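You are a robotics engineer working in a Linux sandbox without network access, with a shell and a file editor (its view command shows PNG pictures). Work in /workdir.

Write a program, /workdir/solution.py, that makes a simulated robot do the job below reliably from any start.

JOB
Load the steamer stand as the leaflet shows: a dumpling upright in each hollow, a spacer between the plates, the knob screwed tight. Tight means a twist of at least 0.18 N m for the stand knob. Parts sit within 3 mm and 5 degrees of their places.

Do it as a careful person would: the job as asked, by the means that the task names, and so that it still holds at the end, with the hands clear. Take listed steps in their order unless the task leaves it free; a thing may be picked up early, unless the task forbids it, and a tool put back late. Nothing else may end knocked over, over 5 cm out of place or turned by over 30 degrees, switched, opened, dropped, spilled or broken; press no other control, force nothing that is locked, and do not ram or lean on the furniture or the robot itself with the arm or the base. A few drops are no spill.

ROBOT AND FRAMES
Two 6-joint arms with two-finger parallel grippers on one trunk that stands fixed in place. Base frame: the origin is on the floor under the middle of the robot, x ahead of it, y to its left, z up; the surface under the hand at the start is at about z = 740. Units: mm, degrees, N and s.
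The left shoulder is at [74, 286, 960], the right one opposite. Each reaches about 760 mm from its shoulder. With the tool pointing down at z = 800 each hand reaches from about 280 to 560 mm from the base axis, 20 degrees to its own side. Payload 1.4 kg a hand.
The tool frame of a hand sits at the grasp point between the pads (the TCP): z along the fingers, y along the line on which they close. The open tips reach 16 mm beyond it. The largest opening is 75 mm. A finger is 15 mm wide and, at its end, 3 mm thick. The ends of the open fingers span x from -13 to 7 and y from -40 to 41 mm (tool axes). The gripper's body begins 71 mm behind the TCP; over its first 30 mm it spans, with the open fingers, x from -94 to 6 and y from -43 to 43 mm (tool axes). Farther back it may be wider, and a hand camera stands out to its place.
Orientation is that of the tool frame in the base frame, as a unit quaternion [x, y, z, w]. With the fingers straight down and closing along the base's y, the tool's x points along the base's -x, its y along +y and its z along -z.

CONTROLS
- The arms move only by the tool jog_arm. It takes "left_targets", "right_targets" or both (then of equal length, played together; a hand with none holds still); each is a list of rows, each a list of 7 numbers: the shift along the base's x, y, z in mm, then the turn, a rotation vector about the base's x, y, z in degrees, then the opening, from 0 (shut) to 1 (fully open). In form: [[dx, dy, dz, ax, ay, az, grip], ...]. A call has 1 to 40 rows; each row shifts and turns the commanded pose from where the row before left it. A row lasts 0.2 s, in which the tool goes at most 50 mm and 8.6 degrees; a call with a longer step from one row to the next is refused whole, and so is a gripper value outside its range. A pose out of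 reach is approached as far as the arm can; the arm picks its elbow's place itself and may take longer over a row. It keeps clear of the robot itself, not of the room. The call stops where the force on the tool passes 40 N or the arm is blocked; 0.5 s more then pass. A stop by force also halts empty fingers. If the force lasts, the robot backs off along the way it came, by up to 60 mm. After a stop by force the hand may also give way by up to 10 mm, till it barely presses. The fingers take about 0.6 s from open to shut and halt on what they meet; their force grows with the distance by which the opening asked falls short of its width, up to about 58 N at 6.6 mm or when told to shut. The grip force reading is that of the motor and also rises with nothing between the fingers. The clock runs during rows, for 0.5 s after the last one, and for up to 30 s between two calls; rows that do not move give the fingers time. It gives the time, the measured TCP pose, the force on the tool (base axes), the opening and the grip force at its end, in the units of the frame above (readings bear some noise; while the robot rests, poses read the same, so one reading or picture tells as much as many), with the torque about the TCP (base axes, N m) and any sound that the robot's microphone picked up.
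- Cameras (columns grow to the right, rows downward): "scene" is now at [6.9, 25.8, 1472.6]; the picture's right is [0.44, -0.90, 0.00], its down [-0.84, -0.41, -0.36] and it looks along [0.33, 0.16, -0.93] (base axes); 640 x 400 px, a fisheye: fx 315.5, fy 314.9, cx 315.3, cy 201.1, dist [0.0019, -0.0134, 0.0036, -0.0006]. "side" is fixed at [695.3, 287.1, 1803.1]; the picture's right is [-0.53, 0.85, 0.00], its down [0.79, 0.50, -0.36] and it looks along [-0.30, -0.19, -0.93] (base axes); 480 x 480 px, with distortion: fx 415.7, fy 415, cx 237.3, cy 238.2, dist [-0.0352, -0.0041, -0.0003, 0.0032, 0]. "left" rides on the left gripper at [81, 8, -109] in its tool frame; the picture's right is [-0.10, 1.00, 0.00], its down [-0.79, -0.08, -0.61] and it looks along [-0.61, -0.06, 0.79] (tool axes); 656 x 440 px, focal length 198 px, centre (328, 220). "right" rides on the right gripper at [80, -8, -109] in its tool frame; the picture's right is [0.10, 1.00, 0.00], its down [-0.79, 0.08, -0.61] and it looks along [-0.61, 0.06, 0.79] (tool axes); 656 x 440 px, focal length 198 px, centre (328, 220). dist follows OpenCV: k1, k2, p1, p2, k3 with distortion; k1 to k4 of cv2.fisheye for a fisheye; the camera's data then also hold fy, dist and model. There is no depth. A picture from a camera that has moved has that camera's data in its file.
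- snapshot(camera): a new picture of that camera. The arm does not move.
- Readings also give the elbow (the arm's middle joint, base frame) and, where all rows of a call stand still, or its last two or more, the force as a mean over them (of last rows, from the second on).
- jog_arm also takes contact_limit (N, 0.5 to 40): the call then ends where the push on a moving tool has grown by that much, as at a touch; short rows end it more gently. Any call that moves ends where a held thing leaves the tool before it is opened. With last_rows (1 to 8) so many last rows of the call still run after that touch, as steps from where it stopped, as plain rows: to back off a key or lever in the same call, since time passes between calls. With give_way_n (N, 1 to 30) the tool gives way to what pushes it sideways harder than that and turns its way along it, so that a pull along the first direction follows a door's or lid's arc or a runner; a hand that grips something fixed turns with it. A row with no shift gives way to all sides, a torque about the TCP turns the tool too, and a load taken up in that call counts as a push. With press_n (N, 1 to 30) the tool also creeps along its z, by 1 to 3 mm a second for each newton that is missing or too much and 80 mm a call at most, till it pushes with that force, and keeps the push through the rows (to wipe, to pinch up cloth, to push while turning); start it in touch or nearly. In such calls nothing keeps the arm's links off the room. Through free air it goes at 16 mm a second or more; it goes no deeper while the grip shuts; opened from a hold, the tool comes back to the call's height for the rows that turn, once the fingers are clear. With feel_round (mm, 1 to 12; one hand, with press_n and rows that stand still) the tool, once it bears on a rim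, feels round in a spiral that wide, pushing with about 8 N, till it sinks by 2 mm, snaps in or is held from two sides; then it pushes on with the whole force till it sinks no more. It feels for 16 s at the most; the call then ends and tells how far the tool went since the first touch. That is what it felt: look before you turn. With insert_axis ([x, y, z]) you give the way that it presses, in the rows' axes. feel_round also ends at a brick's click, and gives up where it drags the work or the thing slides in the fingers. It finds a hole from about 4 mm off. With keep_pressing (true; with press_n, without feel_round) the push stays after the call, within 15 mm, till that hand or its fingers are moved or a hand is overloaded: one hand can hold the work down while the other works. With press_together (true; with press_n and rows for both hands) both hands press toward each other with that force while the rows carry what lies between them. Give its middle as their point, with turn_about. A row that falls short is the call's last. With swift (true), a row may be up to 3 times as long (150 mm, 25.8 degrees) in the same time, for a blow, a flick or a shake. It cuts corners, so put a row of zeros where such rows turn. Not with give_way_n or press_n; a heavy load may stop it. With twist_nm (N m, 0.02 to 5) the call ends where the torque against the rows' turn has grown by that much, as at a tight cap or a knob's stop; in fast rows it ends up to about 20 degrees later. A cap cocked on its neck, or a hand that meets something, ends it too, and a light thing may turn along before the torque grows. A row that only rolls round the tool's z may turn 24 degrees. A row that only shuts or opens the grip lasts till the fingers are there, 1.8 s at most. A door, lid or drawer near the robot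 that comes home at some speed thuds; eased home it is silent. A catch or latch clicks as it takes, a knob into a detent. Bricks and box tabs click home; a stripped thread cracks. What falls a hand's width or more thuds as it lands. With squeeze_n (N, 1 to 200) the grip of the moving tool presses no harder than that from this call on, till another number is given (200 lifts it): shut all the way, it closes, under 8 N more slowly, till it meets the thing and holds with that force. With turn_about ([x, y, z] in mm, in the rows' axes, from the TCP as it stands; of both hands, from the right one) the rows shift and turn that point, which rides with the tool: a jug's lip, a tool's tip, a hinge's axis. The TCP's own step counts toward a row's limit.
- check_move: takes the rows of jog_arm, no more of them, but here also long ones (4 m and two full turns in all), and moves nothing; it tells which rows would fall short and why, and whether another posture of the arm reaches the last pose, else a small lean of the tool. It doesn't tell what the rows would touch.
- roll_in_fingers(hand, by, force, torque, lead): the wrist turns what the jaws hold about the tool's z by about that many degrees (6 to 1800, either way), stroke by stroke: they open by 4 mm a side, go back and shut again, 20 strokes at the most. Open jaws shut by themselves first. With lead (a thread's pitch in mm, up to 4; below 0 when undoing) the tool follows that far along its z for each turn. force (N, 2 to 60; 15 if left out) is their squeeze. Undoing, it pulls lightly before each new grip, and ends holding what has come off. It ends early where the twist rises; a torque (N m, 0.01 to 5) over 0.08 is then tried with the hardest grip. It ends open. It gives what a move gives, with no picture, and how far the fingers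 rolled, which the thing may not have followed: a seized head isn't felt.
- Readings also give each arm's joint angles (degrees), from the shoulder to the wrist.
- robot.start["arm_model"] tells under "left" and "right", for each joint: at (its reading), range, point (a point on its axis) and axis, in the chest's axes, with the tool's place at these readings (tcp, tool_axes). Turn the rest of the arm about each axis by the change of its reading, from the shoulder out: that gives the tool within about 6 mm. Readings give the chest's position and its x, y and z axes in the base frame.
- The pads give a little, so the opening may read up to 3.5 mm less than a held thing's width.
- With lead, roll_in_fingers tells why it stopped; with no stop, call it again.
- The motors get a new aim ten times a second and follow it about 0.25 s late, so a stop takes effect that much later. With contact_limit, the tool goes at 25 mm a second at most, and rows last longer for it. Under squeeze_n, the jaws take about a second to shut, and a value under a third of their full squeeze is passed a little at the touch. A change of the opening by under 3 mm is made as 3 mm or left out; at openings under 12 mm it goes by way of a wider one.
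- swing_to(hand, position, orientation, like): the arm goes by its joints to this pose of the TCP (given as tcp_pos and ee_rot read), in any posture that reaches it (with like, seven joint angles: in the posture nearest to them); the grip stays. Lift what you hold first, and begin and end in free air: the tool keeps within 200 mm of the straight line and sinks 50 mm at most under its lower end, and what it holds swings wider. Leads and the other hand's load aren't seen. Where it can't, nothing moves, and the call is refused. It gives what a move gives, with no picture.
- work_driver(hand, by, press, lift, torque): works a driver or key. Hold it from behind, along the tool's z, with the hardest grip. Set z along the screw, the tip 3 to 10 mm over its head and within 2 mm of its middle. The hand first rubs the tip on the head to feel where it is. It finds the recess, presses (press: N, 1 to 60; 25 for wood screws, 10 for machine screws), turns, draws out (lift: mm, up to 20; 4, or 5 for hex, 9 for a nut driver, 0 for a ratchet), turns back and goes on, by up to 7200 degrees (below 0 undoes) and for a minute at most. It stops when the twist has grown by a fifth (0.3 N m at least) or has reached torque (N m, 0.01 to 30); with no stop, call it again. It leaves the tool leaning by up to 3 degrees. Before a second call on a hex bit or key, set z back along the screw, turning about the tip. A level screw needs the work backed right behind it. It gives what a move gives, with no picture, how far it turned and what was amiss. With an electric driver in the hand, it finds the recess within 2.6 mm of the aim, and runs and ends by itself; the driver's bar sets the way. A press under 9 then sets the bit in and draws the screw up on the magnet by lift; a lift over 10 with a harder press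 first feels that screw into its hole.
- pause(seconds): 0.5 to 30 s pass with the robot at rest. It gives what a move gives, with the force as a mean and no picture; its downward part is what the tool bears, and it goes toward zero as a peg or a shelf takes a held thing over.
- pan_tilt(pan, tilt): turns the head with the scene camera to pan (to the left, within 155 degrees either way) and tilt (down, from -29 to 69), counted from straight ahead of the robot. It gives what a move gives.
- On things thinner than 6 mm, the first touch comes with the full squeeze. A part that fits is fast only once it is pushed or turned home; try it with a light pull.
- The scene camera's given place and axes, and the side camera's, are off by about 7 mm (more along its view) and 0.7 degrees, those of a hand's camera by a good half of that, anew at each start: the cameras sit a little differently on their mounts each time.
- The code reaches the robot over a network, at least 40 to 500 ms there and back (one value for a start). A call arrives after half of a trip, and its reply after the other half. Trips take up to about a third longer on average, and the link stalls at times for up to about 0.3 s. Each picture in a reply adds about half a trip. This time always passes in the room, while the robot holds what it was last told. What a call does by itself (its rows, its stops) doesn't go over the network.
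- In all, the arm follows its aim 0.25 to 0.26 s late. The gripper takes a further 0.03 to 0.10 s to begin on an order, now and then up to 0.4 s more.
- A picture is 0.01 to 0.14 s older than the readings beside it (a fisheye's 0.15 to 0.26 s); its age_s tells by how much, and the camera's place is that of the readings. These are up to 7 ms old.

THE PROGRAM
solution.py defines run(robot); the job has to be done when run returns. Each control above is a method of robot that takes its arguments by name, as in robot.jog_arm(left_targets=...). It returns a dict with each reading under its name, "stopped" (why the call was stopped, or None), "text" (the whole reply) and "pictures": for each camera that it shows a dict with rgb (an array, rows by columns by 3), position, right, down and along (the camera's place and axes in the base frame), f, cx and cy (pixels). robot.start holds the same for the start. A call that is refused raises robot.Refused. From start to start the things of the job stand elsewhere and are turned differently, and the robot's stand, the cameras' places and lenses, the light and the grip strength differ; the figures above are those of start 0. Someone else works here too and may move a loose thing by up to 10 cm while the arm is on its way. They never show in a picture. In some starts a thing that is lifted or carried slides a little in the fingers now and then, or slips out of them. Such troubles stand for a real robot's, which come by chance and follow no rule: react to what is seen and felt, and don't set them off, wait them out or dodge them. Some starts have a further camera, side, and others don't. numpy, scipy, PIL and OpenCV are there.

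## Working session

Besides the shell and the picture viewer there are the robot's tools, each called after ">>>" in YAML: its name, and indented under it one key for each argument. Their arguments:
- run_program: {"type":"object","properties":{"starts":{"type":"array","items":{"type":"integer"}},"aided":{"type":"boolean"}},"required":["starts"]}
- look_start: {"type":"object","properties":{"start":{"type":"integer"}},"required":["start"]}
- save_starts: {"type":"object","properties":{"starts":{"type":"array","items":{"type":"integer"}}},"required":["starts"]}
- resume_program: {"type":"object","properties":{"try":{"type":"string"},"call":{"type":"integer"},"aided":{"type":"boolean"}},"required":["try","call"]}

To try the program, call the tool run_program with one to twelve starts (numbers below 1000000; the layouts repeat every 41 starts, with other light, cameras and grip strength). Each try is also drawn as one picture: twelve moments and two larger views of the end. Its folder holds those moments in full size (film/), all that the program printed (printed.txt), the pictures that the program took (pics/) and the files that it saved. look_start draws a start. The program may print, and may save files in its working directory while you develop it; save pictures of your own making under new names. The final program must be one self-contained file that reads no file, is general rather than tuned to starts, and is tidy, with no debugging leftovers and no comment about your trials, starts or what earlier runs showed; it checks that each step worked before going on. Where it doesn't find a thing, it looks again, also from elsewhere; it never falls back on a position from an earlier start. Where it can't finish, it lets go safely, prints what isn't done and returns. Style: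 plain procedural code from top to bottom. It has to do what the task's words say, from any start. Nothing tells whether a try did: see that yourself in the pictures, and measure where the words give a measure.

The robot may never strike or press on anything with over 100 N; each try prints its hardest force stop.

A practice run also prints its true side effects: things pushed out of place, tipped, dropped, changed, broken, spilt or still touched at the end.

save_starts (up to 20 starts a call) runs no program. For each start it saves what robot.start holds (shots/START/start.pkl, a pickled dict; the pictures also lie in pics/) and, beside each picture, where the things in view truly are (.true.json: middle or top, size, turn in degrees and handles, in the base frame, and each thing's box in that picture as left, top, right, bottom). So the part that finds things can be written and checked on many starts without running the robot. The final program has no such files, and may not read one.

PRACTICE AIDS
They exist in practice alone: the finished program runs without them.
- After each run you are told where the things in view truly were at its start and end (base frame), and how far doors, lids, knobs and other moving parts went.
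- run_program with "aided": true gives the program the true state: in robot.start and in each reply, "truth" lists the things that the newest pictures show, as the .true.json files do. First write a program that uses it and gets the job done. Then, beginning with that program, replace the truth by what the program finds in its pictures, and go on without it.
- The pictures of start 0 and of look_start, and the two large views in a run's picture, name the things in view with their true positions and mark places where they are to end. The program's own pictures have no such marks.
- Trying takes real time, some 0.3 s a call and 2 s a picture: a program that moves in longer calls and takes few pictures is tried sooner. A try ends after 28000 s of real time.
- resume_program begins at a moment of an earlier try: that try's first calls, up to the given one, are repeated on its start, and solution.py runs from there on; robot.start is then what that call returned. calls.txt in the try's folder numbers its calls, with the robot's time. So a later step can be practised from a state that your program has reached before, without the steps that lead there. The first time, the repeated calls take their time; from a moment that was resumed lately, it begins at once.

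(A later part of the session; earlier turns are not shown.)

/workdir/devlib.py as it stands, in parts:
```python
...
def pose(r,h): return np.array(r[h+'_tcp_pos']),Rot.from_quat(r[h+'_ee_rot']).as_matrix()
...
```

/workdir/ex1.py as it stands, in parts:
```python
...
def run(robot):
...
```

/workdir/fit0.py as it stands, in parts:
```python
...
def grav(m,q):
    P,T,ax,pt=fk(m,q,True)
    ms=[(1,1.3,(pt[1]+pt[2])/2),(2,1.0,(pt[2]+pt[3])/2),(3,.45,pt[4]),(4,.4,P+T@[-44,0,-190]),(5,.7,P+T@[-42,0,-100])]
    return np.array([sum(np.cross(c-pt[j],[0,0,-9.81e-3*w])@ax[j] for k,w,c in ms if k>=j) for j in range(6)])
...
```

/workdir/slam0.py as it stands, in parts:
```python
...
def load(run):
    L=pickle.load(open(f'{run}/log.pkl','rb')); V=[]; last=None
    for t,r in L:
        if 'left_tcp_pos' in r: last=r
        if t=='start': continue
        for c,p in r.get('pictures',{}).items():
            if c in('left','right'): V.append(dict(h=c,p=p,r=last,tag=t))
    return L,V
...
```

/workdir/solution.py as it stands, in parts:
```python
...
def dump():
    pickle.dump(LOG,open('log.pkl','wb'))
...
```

```bash
cd /workdir; df -h . | tail -1
mkdir -p src; cat > src/p1_kin.py <<'E'
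"""Load the dumpling steamer: plate, four dumplings, spacer, ... and the knob on top.

The joint readings are several degrees off, so the program first calibrates both arms against the
mottled table top, and works in the table's frame from then on. Lengths are mm, angles degrees.
"""
from types import SimpleNamespace as Record

import cv2
import numpy as np
from scipy.optimize import least_squares
from scipy.spatial import cKDTree
from scipy.spatial.transform import Rotation

TABLE = 740.0
UP = np.array([0.0, 0.0, 1.0])
HANDS = ("left", "right")
W = Record()  # everything that is known about the robot and the scene; filled in by run()


class Trouble(Exception):
    """A step did not work out."""


# ---------------------------------------------------------------- geometry

def turn(vector):
    """Rotation matrices for rotation vectors."""
    return Rotation.from_rotvec(np.radians(vector)).as_matrix()


def turn_of(matrix):
    """Rotation vectors for rotation matrices."""
    return np.degrees(Rotation.from_matrix(matrix).as_rotvec())


def about(axis, angle):
    """Rotation matrices about the x, y or z axis (0, 1, 2), for any array of angles."""
    angle = np.radians(angle)
    i, j = (axis + 1) % 3, (axis + 2) % 3
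    m = np.zeros(np.shape(angle) + (3, 3))
    m[..., axis, axis] = 1
    m[..., i, i] = m[..., j, j] = np.cos(angle)
    m[..., j, i] = np.sin(angle)
    m[..., i, j] = -np.sin(angle)
    return m


def length(v):
    return np.linalg.norm(v, axis=-1)


def unit(v):
    return v / np.maximum(length(v), 1e-9)[..., None]


def wrap(angle, period=360.0):
    return (angle + period / 2) % period - period / 2


def bearing(v):
    return np.degrees(np.arctan2(v[..., 1], v[..., 0]))


def toward(angle):
    """Level unit vectors for bearings."""
    return about(2, angle)[..., 0]


def at_height(p, z):
    return np.array([p[0], p[1], z], float)


def attitude(heading, tilt):
    """Tool axes with the jaws closing level and the fingers leaning by tilt toward heading."""
    return about(2, heading) @ about(1, -np.asarray(tilt, float)) @ np.diag([-1.0, 1.0, -1.0])


def upright(axis):
    """The smallest rotation that sets this axis vertical."""
    normal = np.cross(axis, UP)
    return turn(unit(normal) * np.degrees(np.arctan2(length(normal), axis[2])))


# ---------------------------------------------------------------- the arms' kinematics

JOINTS = [0, 1, 3, 4, 5, 6]  # the six real joints among the seven readings
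LEVEL_TOOL = np.array([[0.0, 0, 1], [0, 1, 0], [-1, 0, 0]])
WRIST_TO_TCP = np.array([44.05, 0.0, 166.35])
SHOULDER_OUT, UPPER_ARM, FOREARM, ELBOW_DROP, WRIST_LINK = 20.0, 264.0, 245.0, 60.0, 74.0
FRICTION = np.array([0.22, 1.25, 0.75, 0.5, 0.62, 0.62])  # how far a joint trails its command

# Arm errors as (expected value, spread): joint zeros, sag per N m, play with the load, play with
# the motion, the camera's shift and turn on its mount, and the shift of the arm's foot.
ERRORS = np.array([
    [0, 0, 0, 0, 0, 0], [2.5, 0.6, 1.0, 3.0, 1.5, 2.0],
    [0, 0.08, -0.06, 0.55, 0.1, 0], [0, 0.03, 0.06, 0.3, 0.3, 0],
    [0, 0, 0, 0.15, 0.05, 0], [0, 0, 0, 0.15, 0.08, 0.2],
    [-0.14, -0.07, -0.02, -0.03, -0.09, -0.05], [0.03, 0.03, 0.03, 0.03, 0.03, 0.03],
    [0, 0, 0, 0, 0, 0], [3.5, 3.5, 5.0, 0.35, 0.35, 0.35],
    [0, 0, 0, 0, 0, 0], [1.0, 1.0, 1.0, 0.1, 0.1, 0]]).reshape(6, 2, 6)
STAND_LEAN_SPREAD = np.array([1.0, 1.0, 6.0])  # the robot's lean about x and y, and its height


def forward(arm, q):
    """TCP, tool axes and the points elbow, wrist pitch and wrist centre for joint angles."""
    side = arm.side
    swing = about(2, -side * q[..., 0])
    fore = q[..., 1] + q[..., 2] - 90
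    link = swing @ about(1, fore + q[..., 3])
    axes = link @ about(2, side * (q[..., 4] - 90)) @ about(0, -side * q[..., 5]) @ LEVEL_TOOL
    elbow = arm.foot + SHOULDER_OUT * swing[..., 0] + UPPER_ARM * (swing @ about(1, q[..., 1]))[..., 2]
    pitch = elbow + swing @ about(1, fore) @ np.array([FOREARM, 0, ELBOW_DROP])
    wrist = pitch + WRIST_LINK * link[..., 0]
    return wrist + axes @ WRIST_TO_TCP, axes, (elbow, pitch, wrist)


def inverse(arm, place, axes):
    """Joint angles for a tool pose; the elbow's angle comes out negative where it is too far."""
    wrist = place - axes @ WRIST_TO_TCP - arm.foot
    swing = bearing(wrist)
    m = about(2, -swing) @ axes @ LEVEL_TOOL.T
    pitch = np.arctan2(-m[..., 2, 0], m[..., 0, 0])
    out = length(wrist[..., :2]) - SHOULDER_OUT - WRIST_LINK * np.cos(pitch)
    rise = wrist[..., 2] + WRIST_LINK * np.sin(pitch)
    fore = np.hypot(FOREARM, ELBOW_DROP)
    cosine = (out ** 2 + rise ** 2 - UPPER_ARM ** 2 - fore ** 2) / (2 * UPPER_ARM * fore)
    bend = np.arccos(np.clip(cosine, -1, 1))
    q2 = np.degrees(np.arctan2(out, rise) - np.arctan2(fore * np.sin(bend), UPPER_ARM + fore * np.cos(bend)))
    q3 = np.degrees(bend + np.arctan2(ELBOW_DROP, FOREARM))
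    q4 = np.degrees(pitch) - q2 - q3 + 90
    q5 = 90 + arm.side * np.degrees(np.arcsin(np.clip(m[..., 1, 0], -1, 1)))
    q6 = -arm.side * np.degrees(np.arctan2(-m[..., 1, 2], m[..., 1, 1]))
    q3 = np.where(cosine > 1, -100 * (cosine - 1), q3)
    return np.stack([-arm.side * swing, q2, q3, q4, q5, q6], -1)


def gravity_torque(arm, q):
    """Rough torque of the arm's own weight about each joint, in N m."""
    place, axes, (elbow, pitch, wrist) = forward(arm, q)
    swing = about(2, -arm.side * q[..., 0])
    shoulder = arm.foot + SHOULDER_OUT * swing[..., 0]
    across = swing[..., 1]
    masses = [(1.3, (shoulder + elbow) / 2), (1.0, (elbow + pitch) / 2), (0.45, wrist),
              (0.4, place + axes @ [-44, 0, -190]), (0.7, place + axes @ [-42, 0, -100])]
    pivots = [(shoulder, across), (elbow, across), (pitch, across),
              (wrist, arm.side * np.cross(unit(wrist - pitch), across)), (wrist, -arm.side * axes[..., 2])]
    torques = [np.zeros(q.shape[:-1])]
    for n, (point, axis) in enumerate(pivots):
        moment = sum(kg * np.cross(middle - point, -9.81e-3 * UP) for kg, middle in masses[n:])
        torques.append((moment * axis).sum(-1))
    return np.stack(torques, -1)


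def joint_error(errors, torque, way):
    return errors[0] + errors[1] * torque + errors[2] * np.tanh(torque / 0.03) + errors[3] * way


def mounting(arm, errors, lean):
    """Rotation and shift that carry the arm's nominal frame into the table's."""
    rotation = turn(errors[5, 3:] + [lean[0], lean[1], 0])
    return rotation, arm.foot - rotation @ arm.foot + errors[5, :3] + [0, 0, lean[2] + np.radians(lean[0]) * arm.foot[1]]


def true_pose(arm, q, way=0.0):
    """Where the tool really is at these motor angles, reached moving this way."""
    place, axes, _ = forward(arm, q + joint_error(arm.errors, gravity_torque(arm, q), way))
    rotation, shift = mounting(arm, arm.errors, W.lean)
    return place @ rotation.T + shift + arm.drift, rotation @ axes


def motor_angles(arm, place, axes, way=0.0):
    """Motor angles that really bring the tool to a pose."""
    rotation, shift = mounting(arm, arm.errors, W.lean)
    q = inverse(arm, (place - shift - arm.drift) @ rotation, rotation.T @ axes)
    return q - joint_error(arm.errors, gravity_torque(arm, q - arm.errors[0]), way)


def spare_angle(arm, q):
    """How far the joints are from the nearest end of their range; a stretched elbow counts as one."""
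    return np.minimum(q - arm.low, arm.high - q).min(-1)
E
cat > src/p2_motion.py <<'E'


# ---------------------------------------------------------------- moving

JAW_SPAN = 75.0
PARKED = np.array([-35.0, -15, 100, 65, 90, 0])


def new_arm(name, start):
    side = 1 if name == "left" else -1
    model = start["arm_model"][name]
    low, high = np.array(model["range"], float)[JOINTS].T
    low[2] = 18.0
    arm = Record(name=name, side=side, low=low, high=high, errors=ERRORS[:, 0].copy(),
                 foot=np.array([60.0, 300.0 * side, 960.0]), drift=np.zeros(3), way=np.zeros(6),
                 q=None, opening=JAW_SPAN, squeeze=200, load=None)
    read_arm(arm, start)
    arm.aim = arm.q.copy()
    picture = start["pictures"][name]
    place, axes, _ = forward(arm, arm.q)
    arm.lens = axes.T @ (np.array(picture["position"]) - place)
    arm.lens_axes = axes.T @ camera_axes(picture)
    return arm


def read_arm(arm, reply):
    axes = Rotation.from_quat(reply[arm.name + "_ee_rot"]).as_matrix()
    q = inverse(arm, np.array(reply[arm.name + "_tcp_pos"]), axes)
    if arm.q is not None:
        arm.way = np.clip(arm.way + (q - arm.q) / 0.15 * (abs(q - arm.q) > 0.12), -1, 1)
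    arm.q = q
    arm.width = reply[arm.name + "_width"]
    arm.force = np.array(reply[arm.name + "_contact_force"])
    arm.torque = np.array(reply[arm.name + "_torque"])


def tool_pose(arm):
    return true_pose(arm, arm.q, arm.way)


def send(arm, aims, **options):
    """Play a list of commanded joint angles as rows of jog_arm. Returns the last reply."""
    for first in range(0, len(aims), 40):
        chain = np.vstack([arm.aim, aims[first:first + 40]])
        places, axes, _ = forward(arm, chain)
        turns = turn_of(axes[1:] @ axes[:-1].transpose(0, 2, 1))
        rows = np.c_[np.diff(places, axis=0), turns, np.full(len(turns), arm.opening / JAW_SPAN)]
        reply = W.robot.jog_arm(**{arm.name + "_targets": rows.tolist()}, **options)
        arm.aim = chain[-1]
        for each in W.arms.values():
            read_arm(each, reply)
        if reply["stopped"] or "out of reach" in reply["text"]:
            take_over(arm)
            raise Trouble(f"the {arm.name} arm stopped short: {reply['stopped'] or 'out of reach'}")
    return reply


def take_over(arm):
    """After a stop the commanded pose is unknown; it is taken to be where the arm is."""
    arm.aim = arm.q.copy()


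def follow(arm, path, pace=1.0, rest=1):
    """Go along a dense path of motor angles, leading each joint by its friction."""
    path = np.vstack([arm.q, path])
    places, axes, _ = forward(arm, path)
    effort = np.maximum.reduce([length(np.diff(places, axis=0)) / 36,
                                length(turn_of(axes[1:] @ axes[:-1].transpose(0, 2, 1))) / 5.5,
                                abs(np.diff(path, axis=0)).max(1) / 9])
    progress = np.r_[0, np.cumsum(effort + 1e-6)]
    count = int(np.ceil(1.2 * progress[-1] / pace)) + 1
    even = np.arange(1, count + 1) / count
    eased = progress[-1] * np.interp(even, [0, 0.1, 0.8, 1], [0, 0.06, 0.88, 1])
    goals = np.stack([np.interp(eased, progress, joint) for joint in path.T], 1)
    lead = np.clip(arm.aim - arm.q, -FRICTION, FRICTION)
    carried = arm.aim - arm.q - lead
    aims, last = [], arm.q
    for n, goal in enumerate(goals):
        lead = np.clip(lead + FRICTION * (goal - last) / 0.08, -FRICTION, FRICTION)
        aims.append(goal + lead + carried * max(0.0, 1 - (n + 1) / 3))
        last = goal
    aims = np.clip(aims + [aims[-1]] * rest, arm.low + 0.3, arm.high - 0.3)
    return send(arm, within_row_limits(arm, aims))


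def within_row_limits(arm, aims):
    """Split the steps that are too long for one row."""
    chain = np.vstack([arm.aim, aims])
    places, axes, _ = forward(arm, chain)
    parts = np.maximum(length(np.diff(places, axis=0)) / 46, length(turn_of(axes[1:] @ axes[:-1].transpose(0, 2, 1))) / 8)
    return np.vstack([np.linspace(a, b, int(n) + 2)[1:] for a, b, n in zip(chain, chain[1:], parts)])


def straight_line(start, goal, count):
    """Poses from one (place, axes) to another, the first left out."""
    share = np.arange(1, count + 1)[:, None] / count
    return start[0] + share * (goal[0] - start[0]), turn(share * turn_of(goal[1] @ start[1].T)) @ start[1]


def through(arm, places, axes):
    """Motor angles along a row of poses, with the gears' play on the side that each joint moves to."""
    plain = motor_angles(arm, places, axes)
    if spare_angle(arm, plain).min() < 0:
        raise Trouble(f"the {arm.name} arm cannot reach {np.round(places[-1])}")
    way, last, path = arm.way, motor_angles(arm, *tool_pose(arm)), []
    for q in plain:
        way = np.clip(way + (q - last) / 0.15, -1, 1)
        path.append(q - arm.errors[3] * way)
        last = q
    return np.array(path)


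def glide(arm, place, axes=None, pace=0.5):
    """Move the tool in a straight line."""
    now = tool_pose(arm)
    goal = (place, now[1] if axes is None else axes)
    count = int(max(length(place - now[0]) / 3, length(turn_of(goal[1] @ now[1].T)))) + 1
    return follow(arm, through(arm, *straight_line(now, goal, count)), pace)


def settle(arm, place, axes, within=0.7, point=(0, 0, 0), rounds=5):
    """Nudge the joints till a point of the tool is where the pose puts it. Returns what is left."""
    point = np.array(point, float)
    for n in range(rounds + 1):
        now, now_axes = tool_pose(arm)
        miss = np.r_[place + axes @ point - now - now_axes @ point, turn_of(axes @ now_axes.T)]
        if n == rounds or (length(miss[:3]) < within and length(miss[3:]) < 0.9):
            return length(miss[:3])
        moved, moved_axes = true_pose(arm, arm.q + 0.1 * np.eye(6), arm.way)
        effect = 10 * np.c_[moved + moved_axes @ point - now - now_axes @ point, turn_of(moved_axes @ now_axes.T)].T
        weight = np.array([1, 1, 1, 0.8, 0.8, 0.8]) / within
        lag = arm.aim - arm.q
        best = None
        for choice in range(1, 64):
            used = np.array([choice >> k & 1 for k in range(6)], bool)
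            step = np.zeros(6)
            step[used] = np.linalg.lstsq(effect[:, used] * weight[:, None], miss * weight, rcond=None)[0]
            reverses = step * lag < 0.5 * FRICTION * abs(step)
            scatter = np.where(reverses, 0.15, 0.06) * used * length(effect.T * weight)
            cost = (((effect @ step - miss) * weight) ** 2).sum() + (scatter ** 2).sum()
            if best is None or cost < best[0]:
                best = (cost, step, reverses & used)
        _, step, reverses = best
        aim = np.where(reverses, arm.q + step + 0.9 * FRICTION * np.sign(step), arm.aim + step)
        send(arm, within_row_limits(arm, np.clip([aim], arm.low + 0.3, arm.high - 0.3)))


def jaws(arm, opening, squeeze=None):
    """Open the jaws to a width, or shut them (0) with a squeeze in N. Returns the width read."""
    arm.opening = opening
    options = {} if squeeze in (None, arm.squeeze) else {"squeeze_n": squeeze}
    arm.squeeze = options.get("squeeze_n", arm.squeeze)
    send(arm, [arm.aim] * 2, **options)
    for _ in range(4):
        before = arm.width
        if abs(before - opening) < 1.5:
            break
        send(arm, [arm.aim])
        if abs(arm.width - before) < 0.4:
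            break
    return arm.width
E
cat > src/p3_calib.py <<'E'


# ---------------------------------------------------------------- cameras

def camera_axes(picture):
    return Rotation.from_matrix(np.array([picture["right"], picture["down"], picture["along"]]).T).as_matrix()


def fisheye_radius(view, angle):
    k = view.lens["dist"]
    return angle * np.polyval([k[3], k[2], k[1], k[0], 1], angle ** 2)


def project(view, points):
    """Pixels (column, row) of points."""
    c = (points - view.place) @ view.axes
    if view.lens.get("model") == "fisheye":
        off = np.maximum(length(c[..., :2]), 1e-9)
        flat = c[..., :2] * (fisheye_radius(view, np.arctan2(off, c[..., 2])) / off)[..., None]
    else:
        flat = c[..., :2] / np.maximum(c[..., 2:], 1e-3)
    return flat * view.focal + view.centre


def rays(view, pixels):
    """Directions in the table's frame through pixels."""
    flat = (np.asarray(pixels, float) - view.centre) / view.focal
    if view.lens.get("model") == "fisheye":
        angles = np.linspace(0, 1.45, 300)
        angle = np.interp(length(flat), fisheye_radius(view, angles), angles)
        flat = unit(flat) * np.tan(angle)[..., None]
    return unit(np.concatenate([flat, np.ones(flat.shape[:-1] + (1,))], -1)) @ view.axes.T


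def on_level(view, directions, z):
    """Where rays from the camera meet the level z."""
    return view.place + directions * ((z - view.place[2]) / np.minimum(directions[..., 2], -1e-3))[..., None]


def sample(image, pixels, outside=np.nan):
    """The image's values at an array of pixels with two leading dimensions."""
    pixels = np.clip(pixels, -9, 9999).astype(np.float32)
    return cv2.remap(image, pixels[..., 0], pixels[..., 1], cv2.INTER_LINEAR,
                     borderMode=cv2.BORDER_CONSTANT, borderValue=(outside,) * 4)


def level_grid(middle, half, step, z):
    """A square of points on a level; x runs along the columns, y along the rows."""
    ticks = np.arange(-half, half + step / 2, step)
    x, y = np.meshgrid(middle[0] + ticks, middle[1] + ticks)
    return np.dstack([x, y, np.full_like(x, z)])


def new_view(camera):
    """Take a picture, with the camera's pose as far as the readings tell it."""
    picture = W.robot.snapshot(camera=camera)["pictures"][camera]
    view = Record(camera=camera, rgb=picture["rgb"].astype(np.float32), lens=picture,
                  focal=np.array([picture["f"], picture.get("fy", picture["f"])]),
                  centre=np.array([picture["cx"], picture["cy"]]) - 0.5,
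                  place=np.array(picture["position"], float), axes=camera_axes(picture))
    if camera in HANDS:
        arm = W.arms[camera]
        view.q, view.way, view.width = arm.q.copy(), arm.way.copy(), arm.width
        view.place, view.axes = lens_pose(arm, arm.errors, *tool_pose(arm))
    return view


def lens_pose(arm, errors, place, axes):
    return place + axes @ (arm.lens + errors[4, :3]), axes @ turn(errors[4, 3:]) @ arm.lens_axes


# ---------------------------------------------------------------- calibration on the table top

def table_mask(view):
    red, green, blue = np.moveaxis(cv2.GaussianBlur(view.rgb, (0, 0), 1.2) + 4, -1, 0)
    mask = (red > 1.25 * green) & (blue > 0.62 * green) & (red > 25)
    return cv2.morphologyEx(mask.astype(np.uint8), cv2.MORPH_OPEN, np.ones((3, 3)))


def find_marks(view):
    """Find marks in the table's mottle, in a picture that is first laid flat on the table."""
    height = view.place[2] - TABLE
    step = 1.25 if view.camera in HANDS else 2.0
    middle = view.place + 0.5 * height * unit(view.axes[:, 2] * [1, 1, 0])
    grid = level_grid(middle, min(2.6 * height, 320 * step), step, TABLE)
    pixels = project(view, grid)
    grey = cv2.GaussianBlur(np.log(view.rgb @ np.float32([0.5, 0.35, 0.15]) + 5), (0, 0), 0.6)
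    valid = sample(cv2.erode(table_mask(view), np.ones((5, 5))).astype(np.float32), pixels, 0) > 0.99
    detail = np.minimum(length(np.gradient(pixels, axis=0)), length(np.gradient(pixels, axis=1)))
    valid = (valid & (detail > 0.35) & (length(grid - view.place) < 3.5 * height)).astype(np.float32)
    view.mark_rays, view.mark_looks = np.zeros((0, 3)), np.zeros((0, 128), np.float32)
    if valid.sum() < 500:
        return
    flat = sample(grey, pixels, 0) * valid
    fine, coarse = (cv2.GaussianBlur(flat, (0, 0), mm / step) / (cv2.GaussianBlur(valid, (0, 0), mm / step) + 1e-6)
                    for mm in (1.0, 9.0))
    mottle = (fine - coarse) * valid
    image = np.clip(128 + 45 * mottle / (mottle[valid > 0].std() + 1e-6), 0, 255).astype(np.uint8)
    finder = cv2.SIFT_create(contrastThreshold=0.03, enable_precise_upscale=True)
    keys = finder.detect(image, cv2.erode(valid.astype(np.uint8), np.ones((9, 9))))
    keys, looks = finder.compute(image, sorted(keys, key=lambda k: -k.response * k.size)[:1500])
    if keys:
        spots = grid[0, 0] + step * np.array([[*k.pt, 0] for k in keys])
        view.mark_rays, view.mark_looks = unit(spots - view.place) @ view.axes, looks


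def mark_places(view):
    return on_level(view, view.mark_rays @ view.axes.T, TABLE)[:, :2]


def match_marks(places, looks, other_places, other_looks, gate):
    """Index pairs of marks that look alike, lie within gate of each other and agree on one mapping."""
    none = np.zeros(0, int), np.zeros(0, int)
    if len(places) < 12 or len(other_places) < 12:
        return none
    near = cKDTree(places).sparse_distance_matrix(cKDTree(other_places), gate, output_type="ndarray")
    i, j = near["i"], near["j"]
    unlike = np.concatenate([length(looks[i[k:k + 50000]] - other_looks[j[k:k + 50000]])
                             for k in range(0, len(i) + 1, 50000)])
    order = np.argsort(unlike)
    order = order[unlike[order] < 230]
    order = order[np.unique(i[order], return_index=True)[1]]
    if len(order) < 12:
        return none
    i, j = i[order], j[order]
    _, agree = cv2.findHomography(places[i], other_places[j], cv2.RANSAC, 1.5)
    agree = np.zeros(len(i), bool) if agree is None else agree.ravel() > 0
    return (i[agree], j[agree]) if agree.sum() >= 12 else none


def marks_and_slopes(view, which):
    """Where marks lie on the table, and how that changes as the camera shifts and turns."""
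    directions = view.mark_rays[which] @ view.axes.T
    spots = on_level(view, directions, TABLE)
    by_shift = np.eye(3)[:2] - directions[:, :2, None] / directions[:, 2:, None] * UP
    by_turn = np.cross((spots - view.place)[:, None], by_shift) * np.pi / 180
    return spots[:, :2], np.concatenate([by_shift, by_turn], 2)


def nudge_view(view, change):
    view.place, view.axes = view.place + change[:3], turn(change[3:]) @ view.axes


def align_views(views):
    """Adjust the cameras' poses till all pictures agree on the table's marks. Returns the linked views."""
    links = []
    for a, one in enumerate(views):
        for b, other in enumerate(views[:a]):
            i, j = match_marks(mark_places(one), one.mark_looks, mark_places(other), other.mark_looks, 75)
            if len(i) >= 20:
                links.append((a, b, i, j))
    given = [(view.place, view.axes) for view in views]
    for tolerance in (30, 30, 10, 3, 1, 1, 1, 1):
        normal, pull = np.eye(6 * len(views)) / 100, np.zeros(6 * len(views))
        for n, (view, (place, axes)) in enumerate(zip(views, given)):
            pull[6 * n:6 * n + 6] = np.r_[view.place - place, turn_of(view.axes @ axes.T)] / 100
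        for a, b, i, j in links:
            (spots, slopes), (other_spots, other_slopes) = marks_and_slopes(views[a], i), marks_and_slopes(views[b], j)
            miss = spots - other_spots
            slope = np.concatenate([slopes, -other_slopes], 2)
            # Misses count relative to the cameras' height, or shrinking the scene would pay.
            slope[:, :, [2, 8]] -= miss[:, :, None] / (views[a].place[2] + views[b].place[2] - 2 * TABLE)
            weight = 1 / (0.25 + (length(miss) / tolerance) ** 2)
            index = np.r_[6 * a:6 * a + 6, 6 * b:6 * b + 6]
            normal[np.ix_(index, index)] += np.einsum("n,nki,nkj->ij", weight, slope, slope)
            pull[index] += np.einsum("n,nki,nk->i", weight, slope, miss)
        for view, change in zip(views, -np.linalg.solve(normal, pull).reshape(-1, 6)):
            nudge_view(view, change)
    linked = {links[0][0]} if links else set()
    for _ in views:
        linked |= {n for a, b, _, _ in links if a in linked or b in linked for n in (a, b)}
    return [views[n] for n in sorted(linked)]


def reframe(place, axes, frame):
    """A camera pose after the map is shifted, turned and scaled within the table's plane."""
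    pivot, rotation = np.array([400, 0, TABLE]), about(2, frame[2])
    return pivot + (place - pivot) @ rotation.T * (1 + frame[3] / 100) + [frame[0], frame[1], 0], rotation @ axes


def fit_arms(free_frame=False):
    """Fit both arms' errors to the camera poses seen so far. Returns the map's fitted frame."""
    data = {}
    for name, arm in W.arms.items():
        q, way, place, axes = (np.array(column) for column in zip(*W.sightings[name]))
        data[name] = (q, way, gravity_torque(arm, q), place, axes)

    def unpack(x):
        errors = {name: ERRORS[:, 0] + ERRORS[:, 1] * x[7 + 36 * n:43 + 36 * n].reshape(6, 6) for n, name in enumerate(HANDS)}
        return x[:4] * free_frame, x[4:7] * STAND_LEAN_SPREAD, errors

    def misses(x):
        frame, lean, errors = unpack(x)
        out = [x[:4] * 0.01, x[4:]]
        for name, arm in W.arms.items():
            q, way, torque, seen_place, seen_axes = data[name]
            place, axes, _ = forward(arm, q + joint_error(errors[name], torque, way))
            rotation, shift = mounting(arm, errors[name], lean)
            place, axes = lens_pose(arm, errors[name], place @ rotation.T + shift, rotation @ axes)
            seen_place, seen_axes = reframe(seen_place, seen_axes, frame)
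            miss = np.c_[(seen_place - place) / 0.45, turn_of(seen_axes @ axes.transpose(0, 2, 1)) / 0.09].ravel()
            out.append(miss / (1 + (miss / 3) ** 2) ** 0.25)
        return np.concatenate(out)

    W.fit = least_squares(misses, W.fit, method="lm", max_nfev=900 if free_frame else 170).x
    frame, W.lean, errors = unpack(W.fit)
    for name, arm in W.arms.items():
        arm.errors = errors[name]
    return frame


def remember_marks(view):
    """Add the view's marks to the map, where it has few so far."""
    places = mark_places(view)
    fresh = np.ones(len(places), bool)
    if len(W.map_places) and len(places):
        fresh = cKDTree(W.map_places).query_ball_point(places, 8, return_length=True) < 12
    W.map_places = np.vstack([W.map_places, places[fresh]])
    W.map_looks = np.vstack([W.map_looks, view.mark_looks[fresh]])


def locate_view(view, gate):
    """Correct a view's pose by the map. Returns how well the marks fix it, as mm of doubt."""
    find_marks(view)
    i, j = match_marks(mark_places(view), view.mark_looks, W.map_places, W.map_looks, gate)
    if len(i) < 15:
        return np.inf
    place, axes = view.place, view.axes
    trust = (np.array([1, 1, 1, 5, 5, 5]) / (gate / 5)) ** 2
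    for tolerance in (10, 2, 0.7, 0.7):
        spots, slope = marks_and_slopes(view, i)
        miss = spots - W.map_places[j]
        weight = 1 / (0.4 + (length(miss) / tolerance) ** 2)
        normal = np.einsum("n,nki,nkj->ij", weight, slope, slope) + np.diag(trust)
        pull = np.einsum("n,nki,nk->i", weight, slope, miss) + trust * np.r_[view.place - place, turn_of(view.axes @ axes.T)]
        nudge_view(view, -np.linalg.solve(normal, pull))
    return np.sqrt(np.trace(np.linalg.inv(normal)[:3, :3]))


def look(arm):
    """A hand camera's picture with its true pose; each one also refines the arm's calibration."""
    arm.drift = np.zeros(3)
    view = new_view(arm.name)
    doubt = locate_view(view, 12)
    if doubt < 0.6:
        remember_marks(view)
        W.sightings[arm.name].append((view.q, view.way, view.place, view.axes))
        fit_arms()
    if doubt < 1.2:
        arm.drift = view_tool_pose(arm, view)[0] - tool_pose(arm)[0]
    return view


def view_tool_pose(arm, view):
    axes = view.axes @ (turn(arm.errors[4, 3:]) @ arm.lens_axes).T
    return view.place - axes @ (arm.lens + arm.errors[4, :3]), axes


def swing(arm, q):
    """Move high above everything by the joints."""
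    follow(arm, np.linspace(arm.q, q, 40)[1:])


# Survey poses as bearing and distance from the arm's foot (inward positive), height, heading and tilt.
SURVEY = [(5, 330, 1000, 0, 15), (10, 400, 985, -70, 10), (25, 400, 990, -35, 25), (45, 430, 1040, -15, 35),
          (50, 330, 985, -75, -5), (40, 300, 985, 10, 0), (25, 390, 985, 80, 0), (10, 380, 1000, 50, 25),
          (-12, 380, 990, 20, 15)]


def calibrate():
    """Survey the table with both hand cameras, map its marks and fit the arms' errors."""
    views = []
    for arm in W.arms.values():
        place, axes = tool_pose(arm)
        rise = motor_angles(arm, at_height(arm.foot + 0.85 * (place - arm.foot), 1030), attitude(bearing(place - arm.foot), 25))
        follow(arm, np.vstack([np.linspace(arm.q, rise, 20), np.linspace(rise, PARKED, 20)]))
    for arm in W.arms.values():
        for inward, distance, z, heading, tilt in SURVEY:
            way = -arm.side * inward
            swing(arm, motor_angles(arm, at_height(arm.foot + distance * toward(way), z), attitude(way - arm.side * heading, tilt)))
            views.append(new_view(arm.name))
            find_marks(views[-1])
        swing(arm, PARKED)
    views = align_views(views)
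    for view in views:
        W.sightings[view.camera].append((view.q, view.way, view.place, view.axes))
    if min(len(seen) for seen in W.sightings.values()) < 4:
        raise Trouble("the table's pattern could not be followed, so the arms are not calibrated")
    frame = fit_arms(free_frame=True)
    W.sightings = {name: [] for name in HANDS}
    for view in views:
        view.place, view.axes = reframe(view.place, view.axes, frame)
        W.sightings[view.camera].append((view.q, view.way, view.place, view.axes))
        find_marks(view)
        remember_marks(view)


def wake(robot):
    W.robot = robot
    W.lean, W.fit = np.zeros(3), np.zeros(79)
    W.arms = {name: new_arm(name, robot.start) for name in HANDS}
    W.sightings = {name: [] for name in HANDS}
    W.map_places, W.map_looks = np.zeros((0, 2)), np.zeros((0, 128), np.float32)
E
cat > t1.py <<'E'
exec(open('src/p1_kin.py').read()+open('src/p2_motion.py').read()+open('src/p3_calib.py').read())
import pickle,types
np.set_printoptions(precision=2,suppress=True,linewidth=170)
st=pickle.load(open('shots/0/start.pkl','rb')); wake(types.SimpleNamespace(start=st))
V,E=pickle.load(open('runs/006_start0/edges.pkl','rb'))
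for h in HANDS:
    a=W.arms[h]; D=[]
    for v in V:
        if v['h']==h: read_arm(a,v['r']); D.append(a.q-np.array(v['r'][h+'_joint angles'])[JOINTS])
    print(np.mean(D,0),np.std(D,0),a.lens)
    import fit0; print(gravity_torque(a,a.q),fit0.grav(fit0.M[h],np.insert(a.q,2,0)))
    last=PARKED
    for inward, distance, z, heading, tilt in SURVEY:
        way=-a.side*inward; q=motor_angles(a, at_height(a.foot + distance * toward(way), z), attitude(way - a.side * heading, tilt))
        P,R,_=forward(a,np.linspace(last,q,30)); last=q
        if h=='left': print(q,spare_angle(a,q),P[:,2].min(),P[-1])
    print(forward(a,PARKED)[0])
E
python3 t1.py
```

```text
/dev/vda        252G  1.9G   80G   3% /
[ 0.    0.02 -0.04  0.03 -0.01 -0.  ] [0.04 0.06 0.11 0.1  0.05 0.05] [  80.45    7.11 -109.85]
[0.   8.87 5.4  0.33 0.05 0.  ] [0.   9.04 5.57 0.5  0.05 0.  ]
[ 5.    7.99 90.46 66.   90.   -0.  ] 22.003429178738415 1001.462171370351 [ 388.62  271.25 1001.46]
[ 8.07 29.14 64.74 81.72 99.32 67.77] 6.282193195962634 988.547570702132 [453.38 230.77 988.55]
[ 27.66  16.59  83.08  59.34 105.02  34.97] 28.663347076628718 988.547570702132 [422.71 131.04 992.88]
[47.36 13.42 79.34 52.61 99.9  14.36] 35.38691327474386 992.8834086176105 [ 364.41   -4.22 1043.41]
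[40.72 17.1  84.24 80.6  85.39 65.64] 7.40319655276916 987.1451947178266 [270.37  48.53 987.15]
[41.28 15.12 85.81 78.86 90.   -8.72] 9.14016392128913 986.3154482991242 [288.48 108.35 986.79]
[ 31.23  28.85  66.33  84.41  90.02 -73.77] 3.5896486878404232 986.7935597853185 [412.21 136.01 988.44]
[  6.31  14.91  82.56  66.44  70.03 -50.97] 21.56073633292405 988.4369167862216 [ 434.06  233.85 1002.46]
[-12.03  19.4   78.14  67.65  84.88 -19.4 ] 20.349871083196845 992.729663807068 [431.59 378.87 992.73]
[ 283.25  456.32 1065.96]
[ 0.    0.01 -0.03  0.03  0.   -0.01] [0.04 0.06 0.09 0.1  0.06 0.06] [  80.06   -8.72 -109.9 ]
[ 0.    9.78  5.07  0.17  0.03 -0.  ] [ 0.    9.96  5.24  0.34  0.03 -0.  ]
[ 283.25 -456.32 1065.96]
```

```bash
cd /workdir; cat > src/dev.py <<'E'


# ---- development only
import pickle as _pk, time as _tm, traceback as _tb
np.set_printoptions(precision=2, suppress=True, linewidth=170)
CALLS = []; VIEWS = []
class Proxy:
    def __init__(s, robot):
        s.r = robot; s.start = robot.start; s.Refused = robot.Refused; s.truth = {}; s.n = 0; s.time = 0; s.last = robot.start
        CALLS.append(('start', {}, robot.start))
    def __getattr__(s, name):
        def call(**kw):
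            r = getattr(s.r, name)(**kw); s.n += 1
            s.time = r.get('time', s.time); s.last = r
            rr = dict(r)
            if rr.get('pictures'):
                rr['pictures'] = {c: {**p, 'rgb': cv2.imencode('.png', p['rgb'])[1]} for c, p in rr['pictures'].items()}
            CALLS.append((name, kw, rr))
            extra = [l for l in r['text'].split('\n') if not l.startswith(('left_', 'right_', 'chest', 'head', 'time', 'taken', 'left joints', 'right joints'))]
            if extra: print('   [%d] %s' % (s.n, ' / '.join(extra)[:400]))
            return r
        return call
def tag(view, name):
    VIEWS.append(dict(tag=name, call=W.robot.n, camera=view.camera, place=view.place, axes=view.axes, focal=view.focal, centre=view.centre,
        lens={k: v for k, v in view.lens.items() if k != 'rgb'}, png=cv2.imencode('.png', view.rgb.astype(np.uint8))[1],
        tool=view_tool_pose(W.arms[view.camera], view) if view.camera in HANDS else None, width=getattr(view, 'width', None)))
    return view
def say(*a):
    print('[%d %.0fs]' % (W.robot.n, W.robot.time), *a)
def truth(name):
    return [np.array(t['centre']) for t in W.robot.start.get('truth', []) if t['name'] == name]
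def dev_run(robot, body):
    t = _tm.time(); c = _tm.process_time()
    try: body(Proxy(robot))
    except Exception: print(_tb.format_exc()[-900:])
    finally:
        if not getattr(robot, 'replay', False):
            _pk.dump(CALLS, open('calls.pkl', 'wb')); _pk.dump(VIEWS, open('views.pkl', 'wb'))
        print('real %.0f cpu %.0f' % (_tm.time() - t, _tm.process_time() - c))
E
cat > build.sh <<'E'
#!/bin/bash
# ./build.sh            -> final program; ./build.sh FILE -> dev build with FILE as main (defines body(robot))
cd /workdir
if [ -z "$1" ]; then cat src/p*.py > solution.py
else (cat src/p*.py src/dev.py $1; echo; echo "def run(robot): dev_run(robot, body)") > solution.py; fi
python3 -c "import ast;ast.parse(open('solution.py').read())" && wc -l solution.py
E
chmod +x build.sh
cat > vw.py <<'E'
import pickle,glob,cv2,numpy as np,sys
exec(''.join(open(f).read() for f in sorted(glob.glob('/workdir/src/p*.py'))))
np.set_printoptions(precision=2,suppress=True,linewidth=170)
def views(run):
    out=[]
    for d in pickle.load(open(glob.glob(f'/workdir/runs/{run}*')[0]+'/views.pkl','rb')):
        v=Record(**d); v.rgb=cv2.imdecode(d['png'],1).astype(np.float32); out.append(v)
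    return out
def bgr(a,gamma=.8): return np.ascontiguousarray((255*(np.clip(np.nan_to_num(a),0,255)/255)**gamma).astype(np.uint8)[...,::-1])
def sheet(ims,cols,name='v/a.png'):
    h=max(i.shape[0] for i in ims); w=max(i.shape[1] for i in ims)
    ims=[np.pad(i,((0,h-i.shape[0]),(0,w-i.shape[1]),(0,0))) for i in ims]; ims+=[ims[0]*0]*(-len(ims)%cols)
    cv2.imwrite(name,np.vstack([np.hstack(ims[i:i+cols]) for i in range(0,len(ims),cols)]))
def crop(v,c,half,k,pts=(),label=None):
    c=np.round(c); t=(np.arange(2*half*k)+.5)/k-half
    s=-1 if v.camera!='scene' else 1
    px=np.dstack(np.meshgrid(c[0]+s*t,c[1]+s*t)).astype('f4')
    im=bgr(cv2.remap(v.rgb,px[...,0],px[...,1],cv2.INTER_CUBIC))
    for n,P in enumerate(pts):
        for p in np.reshape(P,(-1,2)):
            if np.isfinite(p).all(): cv2.circle(im,tuple(np.clip(np.round((s*(p-c)+half)*k-.5),-99,9999).astype(int).tolist()),1,[(0,255,0),(255,128,0),(0,255,255),(255,0,255)][n%4],-1)
    cv2.putText(im,label if label is not None else f'{v.tag} {v.call}',(3,13),0,.45,(255,255,0))
    return im
E
cat > ex1.py <<'E'
def go(arm,P,hd,t,name):
    R=attitude(hd,t); P=np.array(P,float); r=glide(arm,P,R,1.0); e0=tool_pose(arm)[0]-P
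    n=W.robot.n; left=settle(arm,P,R); p0=tool_pose(arm)[0]; v=tag(look(arm),name)
    say(name,'glide err',e0,'settled %.2f in %d'%(left,W.robot.n-n-1),'vision moved it',tool_pose(arm)[0]-p0,'drift',arm.drift)
def body(robot):
    wake(robot); calibrate(); L,R=W.arms['left'],W.arms['right']
    say(W.lean,len(W.map_places),[len(s) for s in W.sightings.values()]); print(L.errors[[0,4]],R.errors[[0,4]])
    robot.pan_tilt(pan=10,tilt=55); robot.pause(seconds=.5); v=new_view('scene'); p=v.place; say('head',locate_view(v,50),v.place-p); tag(v,'head')
    pl=truth('steamer plate')[0]; st=truth('steamer stand')[0]; sp=truth('brass spacer')[1]; du=truth('rice dumpling')[0]
    go(L,pl+[60,0,150],-10,0,'plate'); go(L,pl+[70,0,50],-10,0,'plate'); go(L,pl+[0,0,50],-10,0,'plate'); go(L,pl+[0,0,45],-10,-15,'plate')
    go(L,pl+[0,0,50],-80,0,'plate'); go(L,pl+[0,0,50],60,0,'plate'); go(L,pl+[0,0,50],0,35,'plate'); go(L,pl+[60,0,70],0,50,'plate')
    go(L,pl+[0,0,150],-30,20,'up')
    go(L,st+[-50,30,160],-30,30,'stand'); go(L,st+[-30,20,130],-30,35,'stand');go(L,st+[-60,40,110],-30,45,'stand'); go(L,st+[-70,50,20],-30,35,'stand'); go(L,st+[-60,45,-20],-30,45,'stand')
    go(L,st+[-120,80,160],-30,20,'up'); swing(L,PARKED)
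    go(R,du+[60,-60,150],10,0,'dump'); go(R,du+[70,0,50],10,0,'dump'); go(R,du+[0,0,50],10,0,'dump'); go(R,du+[20,0,50],10,45,'dump'); go(R,du+[20,-20,50],-70,30,'dump')
    go(R,sp+[-60,-60,120],10,20,'up'); go(R,sp+[0,0,50],15,25,'spacer'); go(R,sp+[10,0,45],15,50,'spacer')
    go(R,[600,-260,810],5,25,'knob'); go(R,[615,-260,805],5,50,'knob')
    go(R,[450,-260,900],5,15,'up'); go(R,[390,-260,850],5,0,'fingers')
    for w in (55,35,15,0):
        jaws(R,w); tag(look(R),'fingers')
E
./build.sh ex1.py
```

```text
705 solution.py
```

>>> run_program:
  starts: [0]
  aided: true

```text
start 0: the program ran to its end; ended at 269 s after 192 calls; force stops 0; side effects: none; picture: runs/008_start0/film.png
truly, at the start (base frame, mm): steamer stand middle [475.0, 20.0, 824.0], turned 41.0 degrees; steamer plate middle [346.0, 215.0, 754.0], turned -90.0 degrees; rice dumpling middle [315.0, -153.0, 764.0], turned -86.0 degrees; rice dumpling middle [319.0, -221.0, 764.0], turned -49.0 degrees; rice dumpling middle [324.0, -288.0, 764.0], turned -12.0 degrees; rice dumpling middle [328.0, -356.0, 764.0], turned 25.0 degrees; brass spacer middle [636.0, -52.0, 752.0], turned -112.0 degrees; steamer plate middle [382.0, 470.0, 754.0], turned -95.0 degrees; rice dumpling middle [382.0, -148.0, 764.0], turned -49.0 degrees; rice dumpling middle [387.0, -216.0, 764.0], turned -12.0 degrees; rice dumpling middle [392.0, -284.0, 764.0], turned 25.0 degrees; rice dumpling middle [396.0, -352.0, 764.0], turned 62.0 degrees; brass spacer middle [605.0, -131.0, 752.0], turned -62.0 degrees; steamer plate middle [518.0, 315.0, 754.0], turned -50.0 degrees; rice dumpling middle [450.0, -144.0, 764.0], turned -12.0 degrees; rice dumpling middle [455.0, -211.0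, 764.0], turned 25.0 degrees
truly, at the end (base frame, mm): steamer stand middle [475.0, 20.0, 824.0], turned 41.0 degrees; steamer plate middle [346.0, 215.0, 754.0], turned -90.0 degrees; rice dumpling middle [315.0, -153.0, 764.0], turned -86.0 degrees; rice dumpling middle [319.0, -221.0, 764.0], turned -49.0 degrees; rice dumpling middle [324.0, -288.0, 764.0], turned -12.0 degrees; rice dumpling middle [328.0, -356.0, 764.0], turned 25.0 degrees; brass spacer middle [636.0, -52.0, 752.0], turned -112.0 degrees; steamer plate middle [382.0, 470.0, 754.0], turned -95.0 degrees; rice dumpling middle [382.0, -148.0, 764.0], turned -49.0 degrees; rice dumpling middle [387.0, -216.0, 764.0], turned -12.0 degrees; rice dumpling middle [392.0, -284.0, 764.0], turned 25.0 degrees; rice dumpling middle [396.0, -352.0, 764.0], turned 62.0 degrees; brass spacer middle [605.0, -131.0, 752.0], turned -62.0 degrees; steamer plate middle [518.0, 315.0, 754.0], turned -50.0 degrees; rice dumpling middle [450.0, -144.0, 764.0], turned -12.0 degrees; rice dumpling middle [455.0, -211.0, 764.0], turned 25.0 degrees
rr [-2.    1.67 -3.63] settled 0.79 in 5 vision moved it [-0.16 -1.38  0.22] drift [-0.16  0.19 -0.07]
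[86 154s] up glide err [-0.33 -0.4  -3.96] settled 0.44 in 1 vision moved it [-0.12  0.93 -0.58] drift [-0.18  1.02 -0.45]
[93 161s] stand glide err [ 1.08 -0.28 -2.38] settled 0.39 in 5 vision moved it [ 0.67 -0.92 -0.12] drift [ 0.43  0.09 -0.51]
[100 167s] stand glide err [-0.64  2.01 -2.77] settled 0.55 in 5 vision moved it [-0.68 -0.42  0.13] drift [-0.2  -0.27 -0.29]
[105 172s] stand glide err [-0.55  2.55 -0.78] settled 0.46 in 3 vision moved it [0.47 0.4  0.06] drift [ 0.28  0.08 -0.24]
[109 176s] stand glide err [-3.11  1.2  -4.69] settled 0.62 in 2 vision moved it [-0.12 -0.05  0.15] drift [ 0.11 -0.01 -0.08]
[116 182s] stand glide err [-2.83  2.64 -4.71] settled 1.14 in 5 vision moved it [ 0.09 -0.14  0.19] drift [ 0.15 -0.12  0.04]
[120 187s] up glide err [-0.5  -0.71 -3.87] settled 0.61 in 2 vision moved it [-0.63 -0.25  0.19] drift [-0.45 -0.34  0.21]
[124 196s] dump glide err [-0.97 -1.37 -2.75] settled 0.39 in 1 vision moved it [1.58 0.14 0.24] drift [ 0.86 -0.06  0.1 ]
[130 202s] dump glide err [-2.25 -1.86 -2.32] settled 0.51 in 4 vision moved it [-0.11 -0.22  0.01] drift [ 0.35 -0.32  0.09]
[137 208s] dump glide err [-1.5  -2.   -1.72] settled 0.94 in 5 vision moved it [ 0.01  0.18 -0.63] drift [ 0.21 -0.17 -0.41]
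[144 216s] dump glide err [-3.31 -3.25 -1.44] settled 0.68 in 5 vision moved it [-0.09 -0.38 -0.92] drift [ 0.06 -0.36 -0.66]
[149 223s] dump glide err [-1.03  0.86 -1.87] settled 0.48 in 3 vision moved it [-0.    0.97 -0.05] drift [ 0.01  0.31 -0.56]
[152 229s] up glide err [-0.21 -0.12 -1.33] settled 0.42 in 1 vision moved it [ 0.36 -0.44  0.75] drift [ 0.29 -0.12  0.04]
[159 235s] spacer glide err [-2.79 -2.18 -0.89] settled 2.41 in 5 vision moved it [-0.71 -0.07 -0.31] drift [-0.31 -0.1  -0.01]
[162 239s] spacer glide err [-5.42 -2.84 -9.52] settled 0.42 in 1 vision moved it [1.   0.52 0.  ] drift [ 0.35  0.29 -0.19]
[169 246s] knob glide err [ 0.81  0.08 -0.7 ] settled 0.80 in 5 vision moved it [-0.02  0.11  0.4 ] drift [0.25 0.32 0.14]
[176 252s] knob glide err [-5.15  0.72 -7.78] settled 0.85 in 5 vision moved it [ 0.5  -0.57  1.15] drift [ 0.55 -0.23  0.84]
[179 256s] up glide err [-0.56 -2.41 -3.13] settled 0.66 in 1 vision moved it [-0.74  0.01 -1.29] drift [-0.16 -0.2  -0.38]
[184 261s] fingers glide err [-3.72 -1.17 -1.97] settled 0.49 in 3 vision moved it [0.68 0.14 0.15] drift [ 0.44 -0.07 -0.2 ]
real 109 cpu 32
```

```bash
cd /workdir; head -12 runs/008_start0/printed.txt | cut -c1-200; cat > g1.py <<'E'
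from vw import *
V=views('008'); P=[v for v in V if v.tag=='plate']
# hole blobs, triangulated over plate views
c0=np.array([346,215,750.])
ims=[]
for v in [P[1],P[2],P[4]]:
    g=level_grid(c0,95,.36,751); im=bgr(sample(v.rgb,project(v,g),0)); ims.append(im)
for v in [P[3],P[6],P[7]]:
    ims.append(crop(v,project(v,c0+[0,0,8]),66,4))
sheet(ims,3)
E
python3 g1.py
```

```text
[40 89s] [ 0.06 -1.3   2.2 ] 20180 [9, 9]
[[ 3.14  0.54  0.24 -3.66  1.   -2.7 ]
 [-5.14  0.75  0.03  0.18 -0.02  0.06]] [[-2.51  0.8   0.88  2.1   0.95 -1.42]
 [-1.99  0.56  8.82 -0.22 -0.03 -0.05]]
[43 100s] head 1.6895595942696222 [  8.29   4.64 -10.04]
[46 105s] plate glide err [-3.17  0.58 -2.78] settled 0.61 in 1 vision moved it [0.67 0.31 0.12] drift [0.3  0.31 0.02]
[51 110s] plate glide err [-0.37  0.   -1.96] settled 0.43 in 3 vision moved it [ 0.06 -1.02  0.75] drift [ 0.08 -0.48  0.48]
[54 113s] plate glide err [-1.28  1.11 -1.29] settled 0.20 in 1 vision moved it [ 0.    1.19 -0.54] drift [0.12 0.61 0.08]
[61 119s] plate glide err [ 0.48  0.37 -1.61] settled 1.20 in 5 vision moved it [ 1.28 -0.56 -0.25] drift [ 0.87  0.16 -0.13]
[65 126s] plate glide err [-1.26 -0.19  0.06] settled 0.46 in 2 vision moved it [-1.08  0.61  0.1 ] drift [-0.14  0.55  0.1 ]
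[69 135s] plate glide err [-0.78  0.86  0.42] settled 0.61 in 2 vision moved it [-0.46 -0.29 -0.22] drift [-0.31  0.25  0.06]
[76 144s] plate glide err [-1.74  0.25 -0.1 ] settled 1.64 in 5 vision moved it [ 0.51  1.41 -0.61] drift [ 0.09  1.58 -0.46]Traceback (most recent call last):
  File "/workdir/g1.py", line 2, in <module>
    V=views('008'); P=[v for v in V if v.tag=='plate']
  File "/workdir/vw.py", line 6, in views
    for d in pickle.load(open(glob.glob(f'/workdir/runs/{run}*')[0]+'/views.pkl','rb')):
                         ~~~~^^^^^^^^^^^^^^^^^^^^^^^^^^^^^^^^^^^^^^^^^^^^^^^^^^^^^^^^^
FileNotFoundError: [Errno 2] No such file or directory: '/workdir/runs/008_start0/views.pkl'
```

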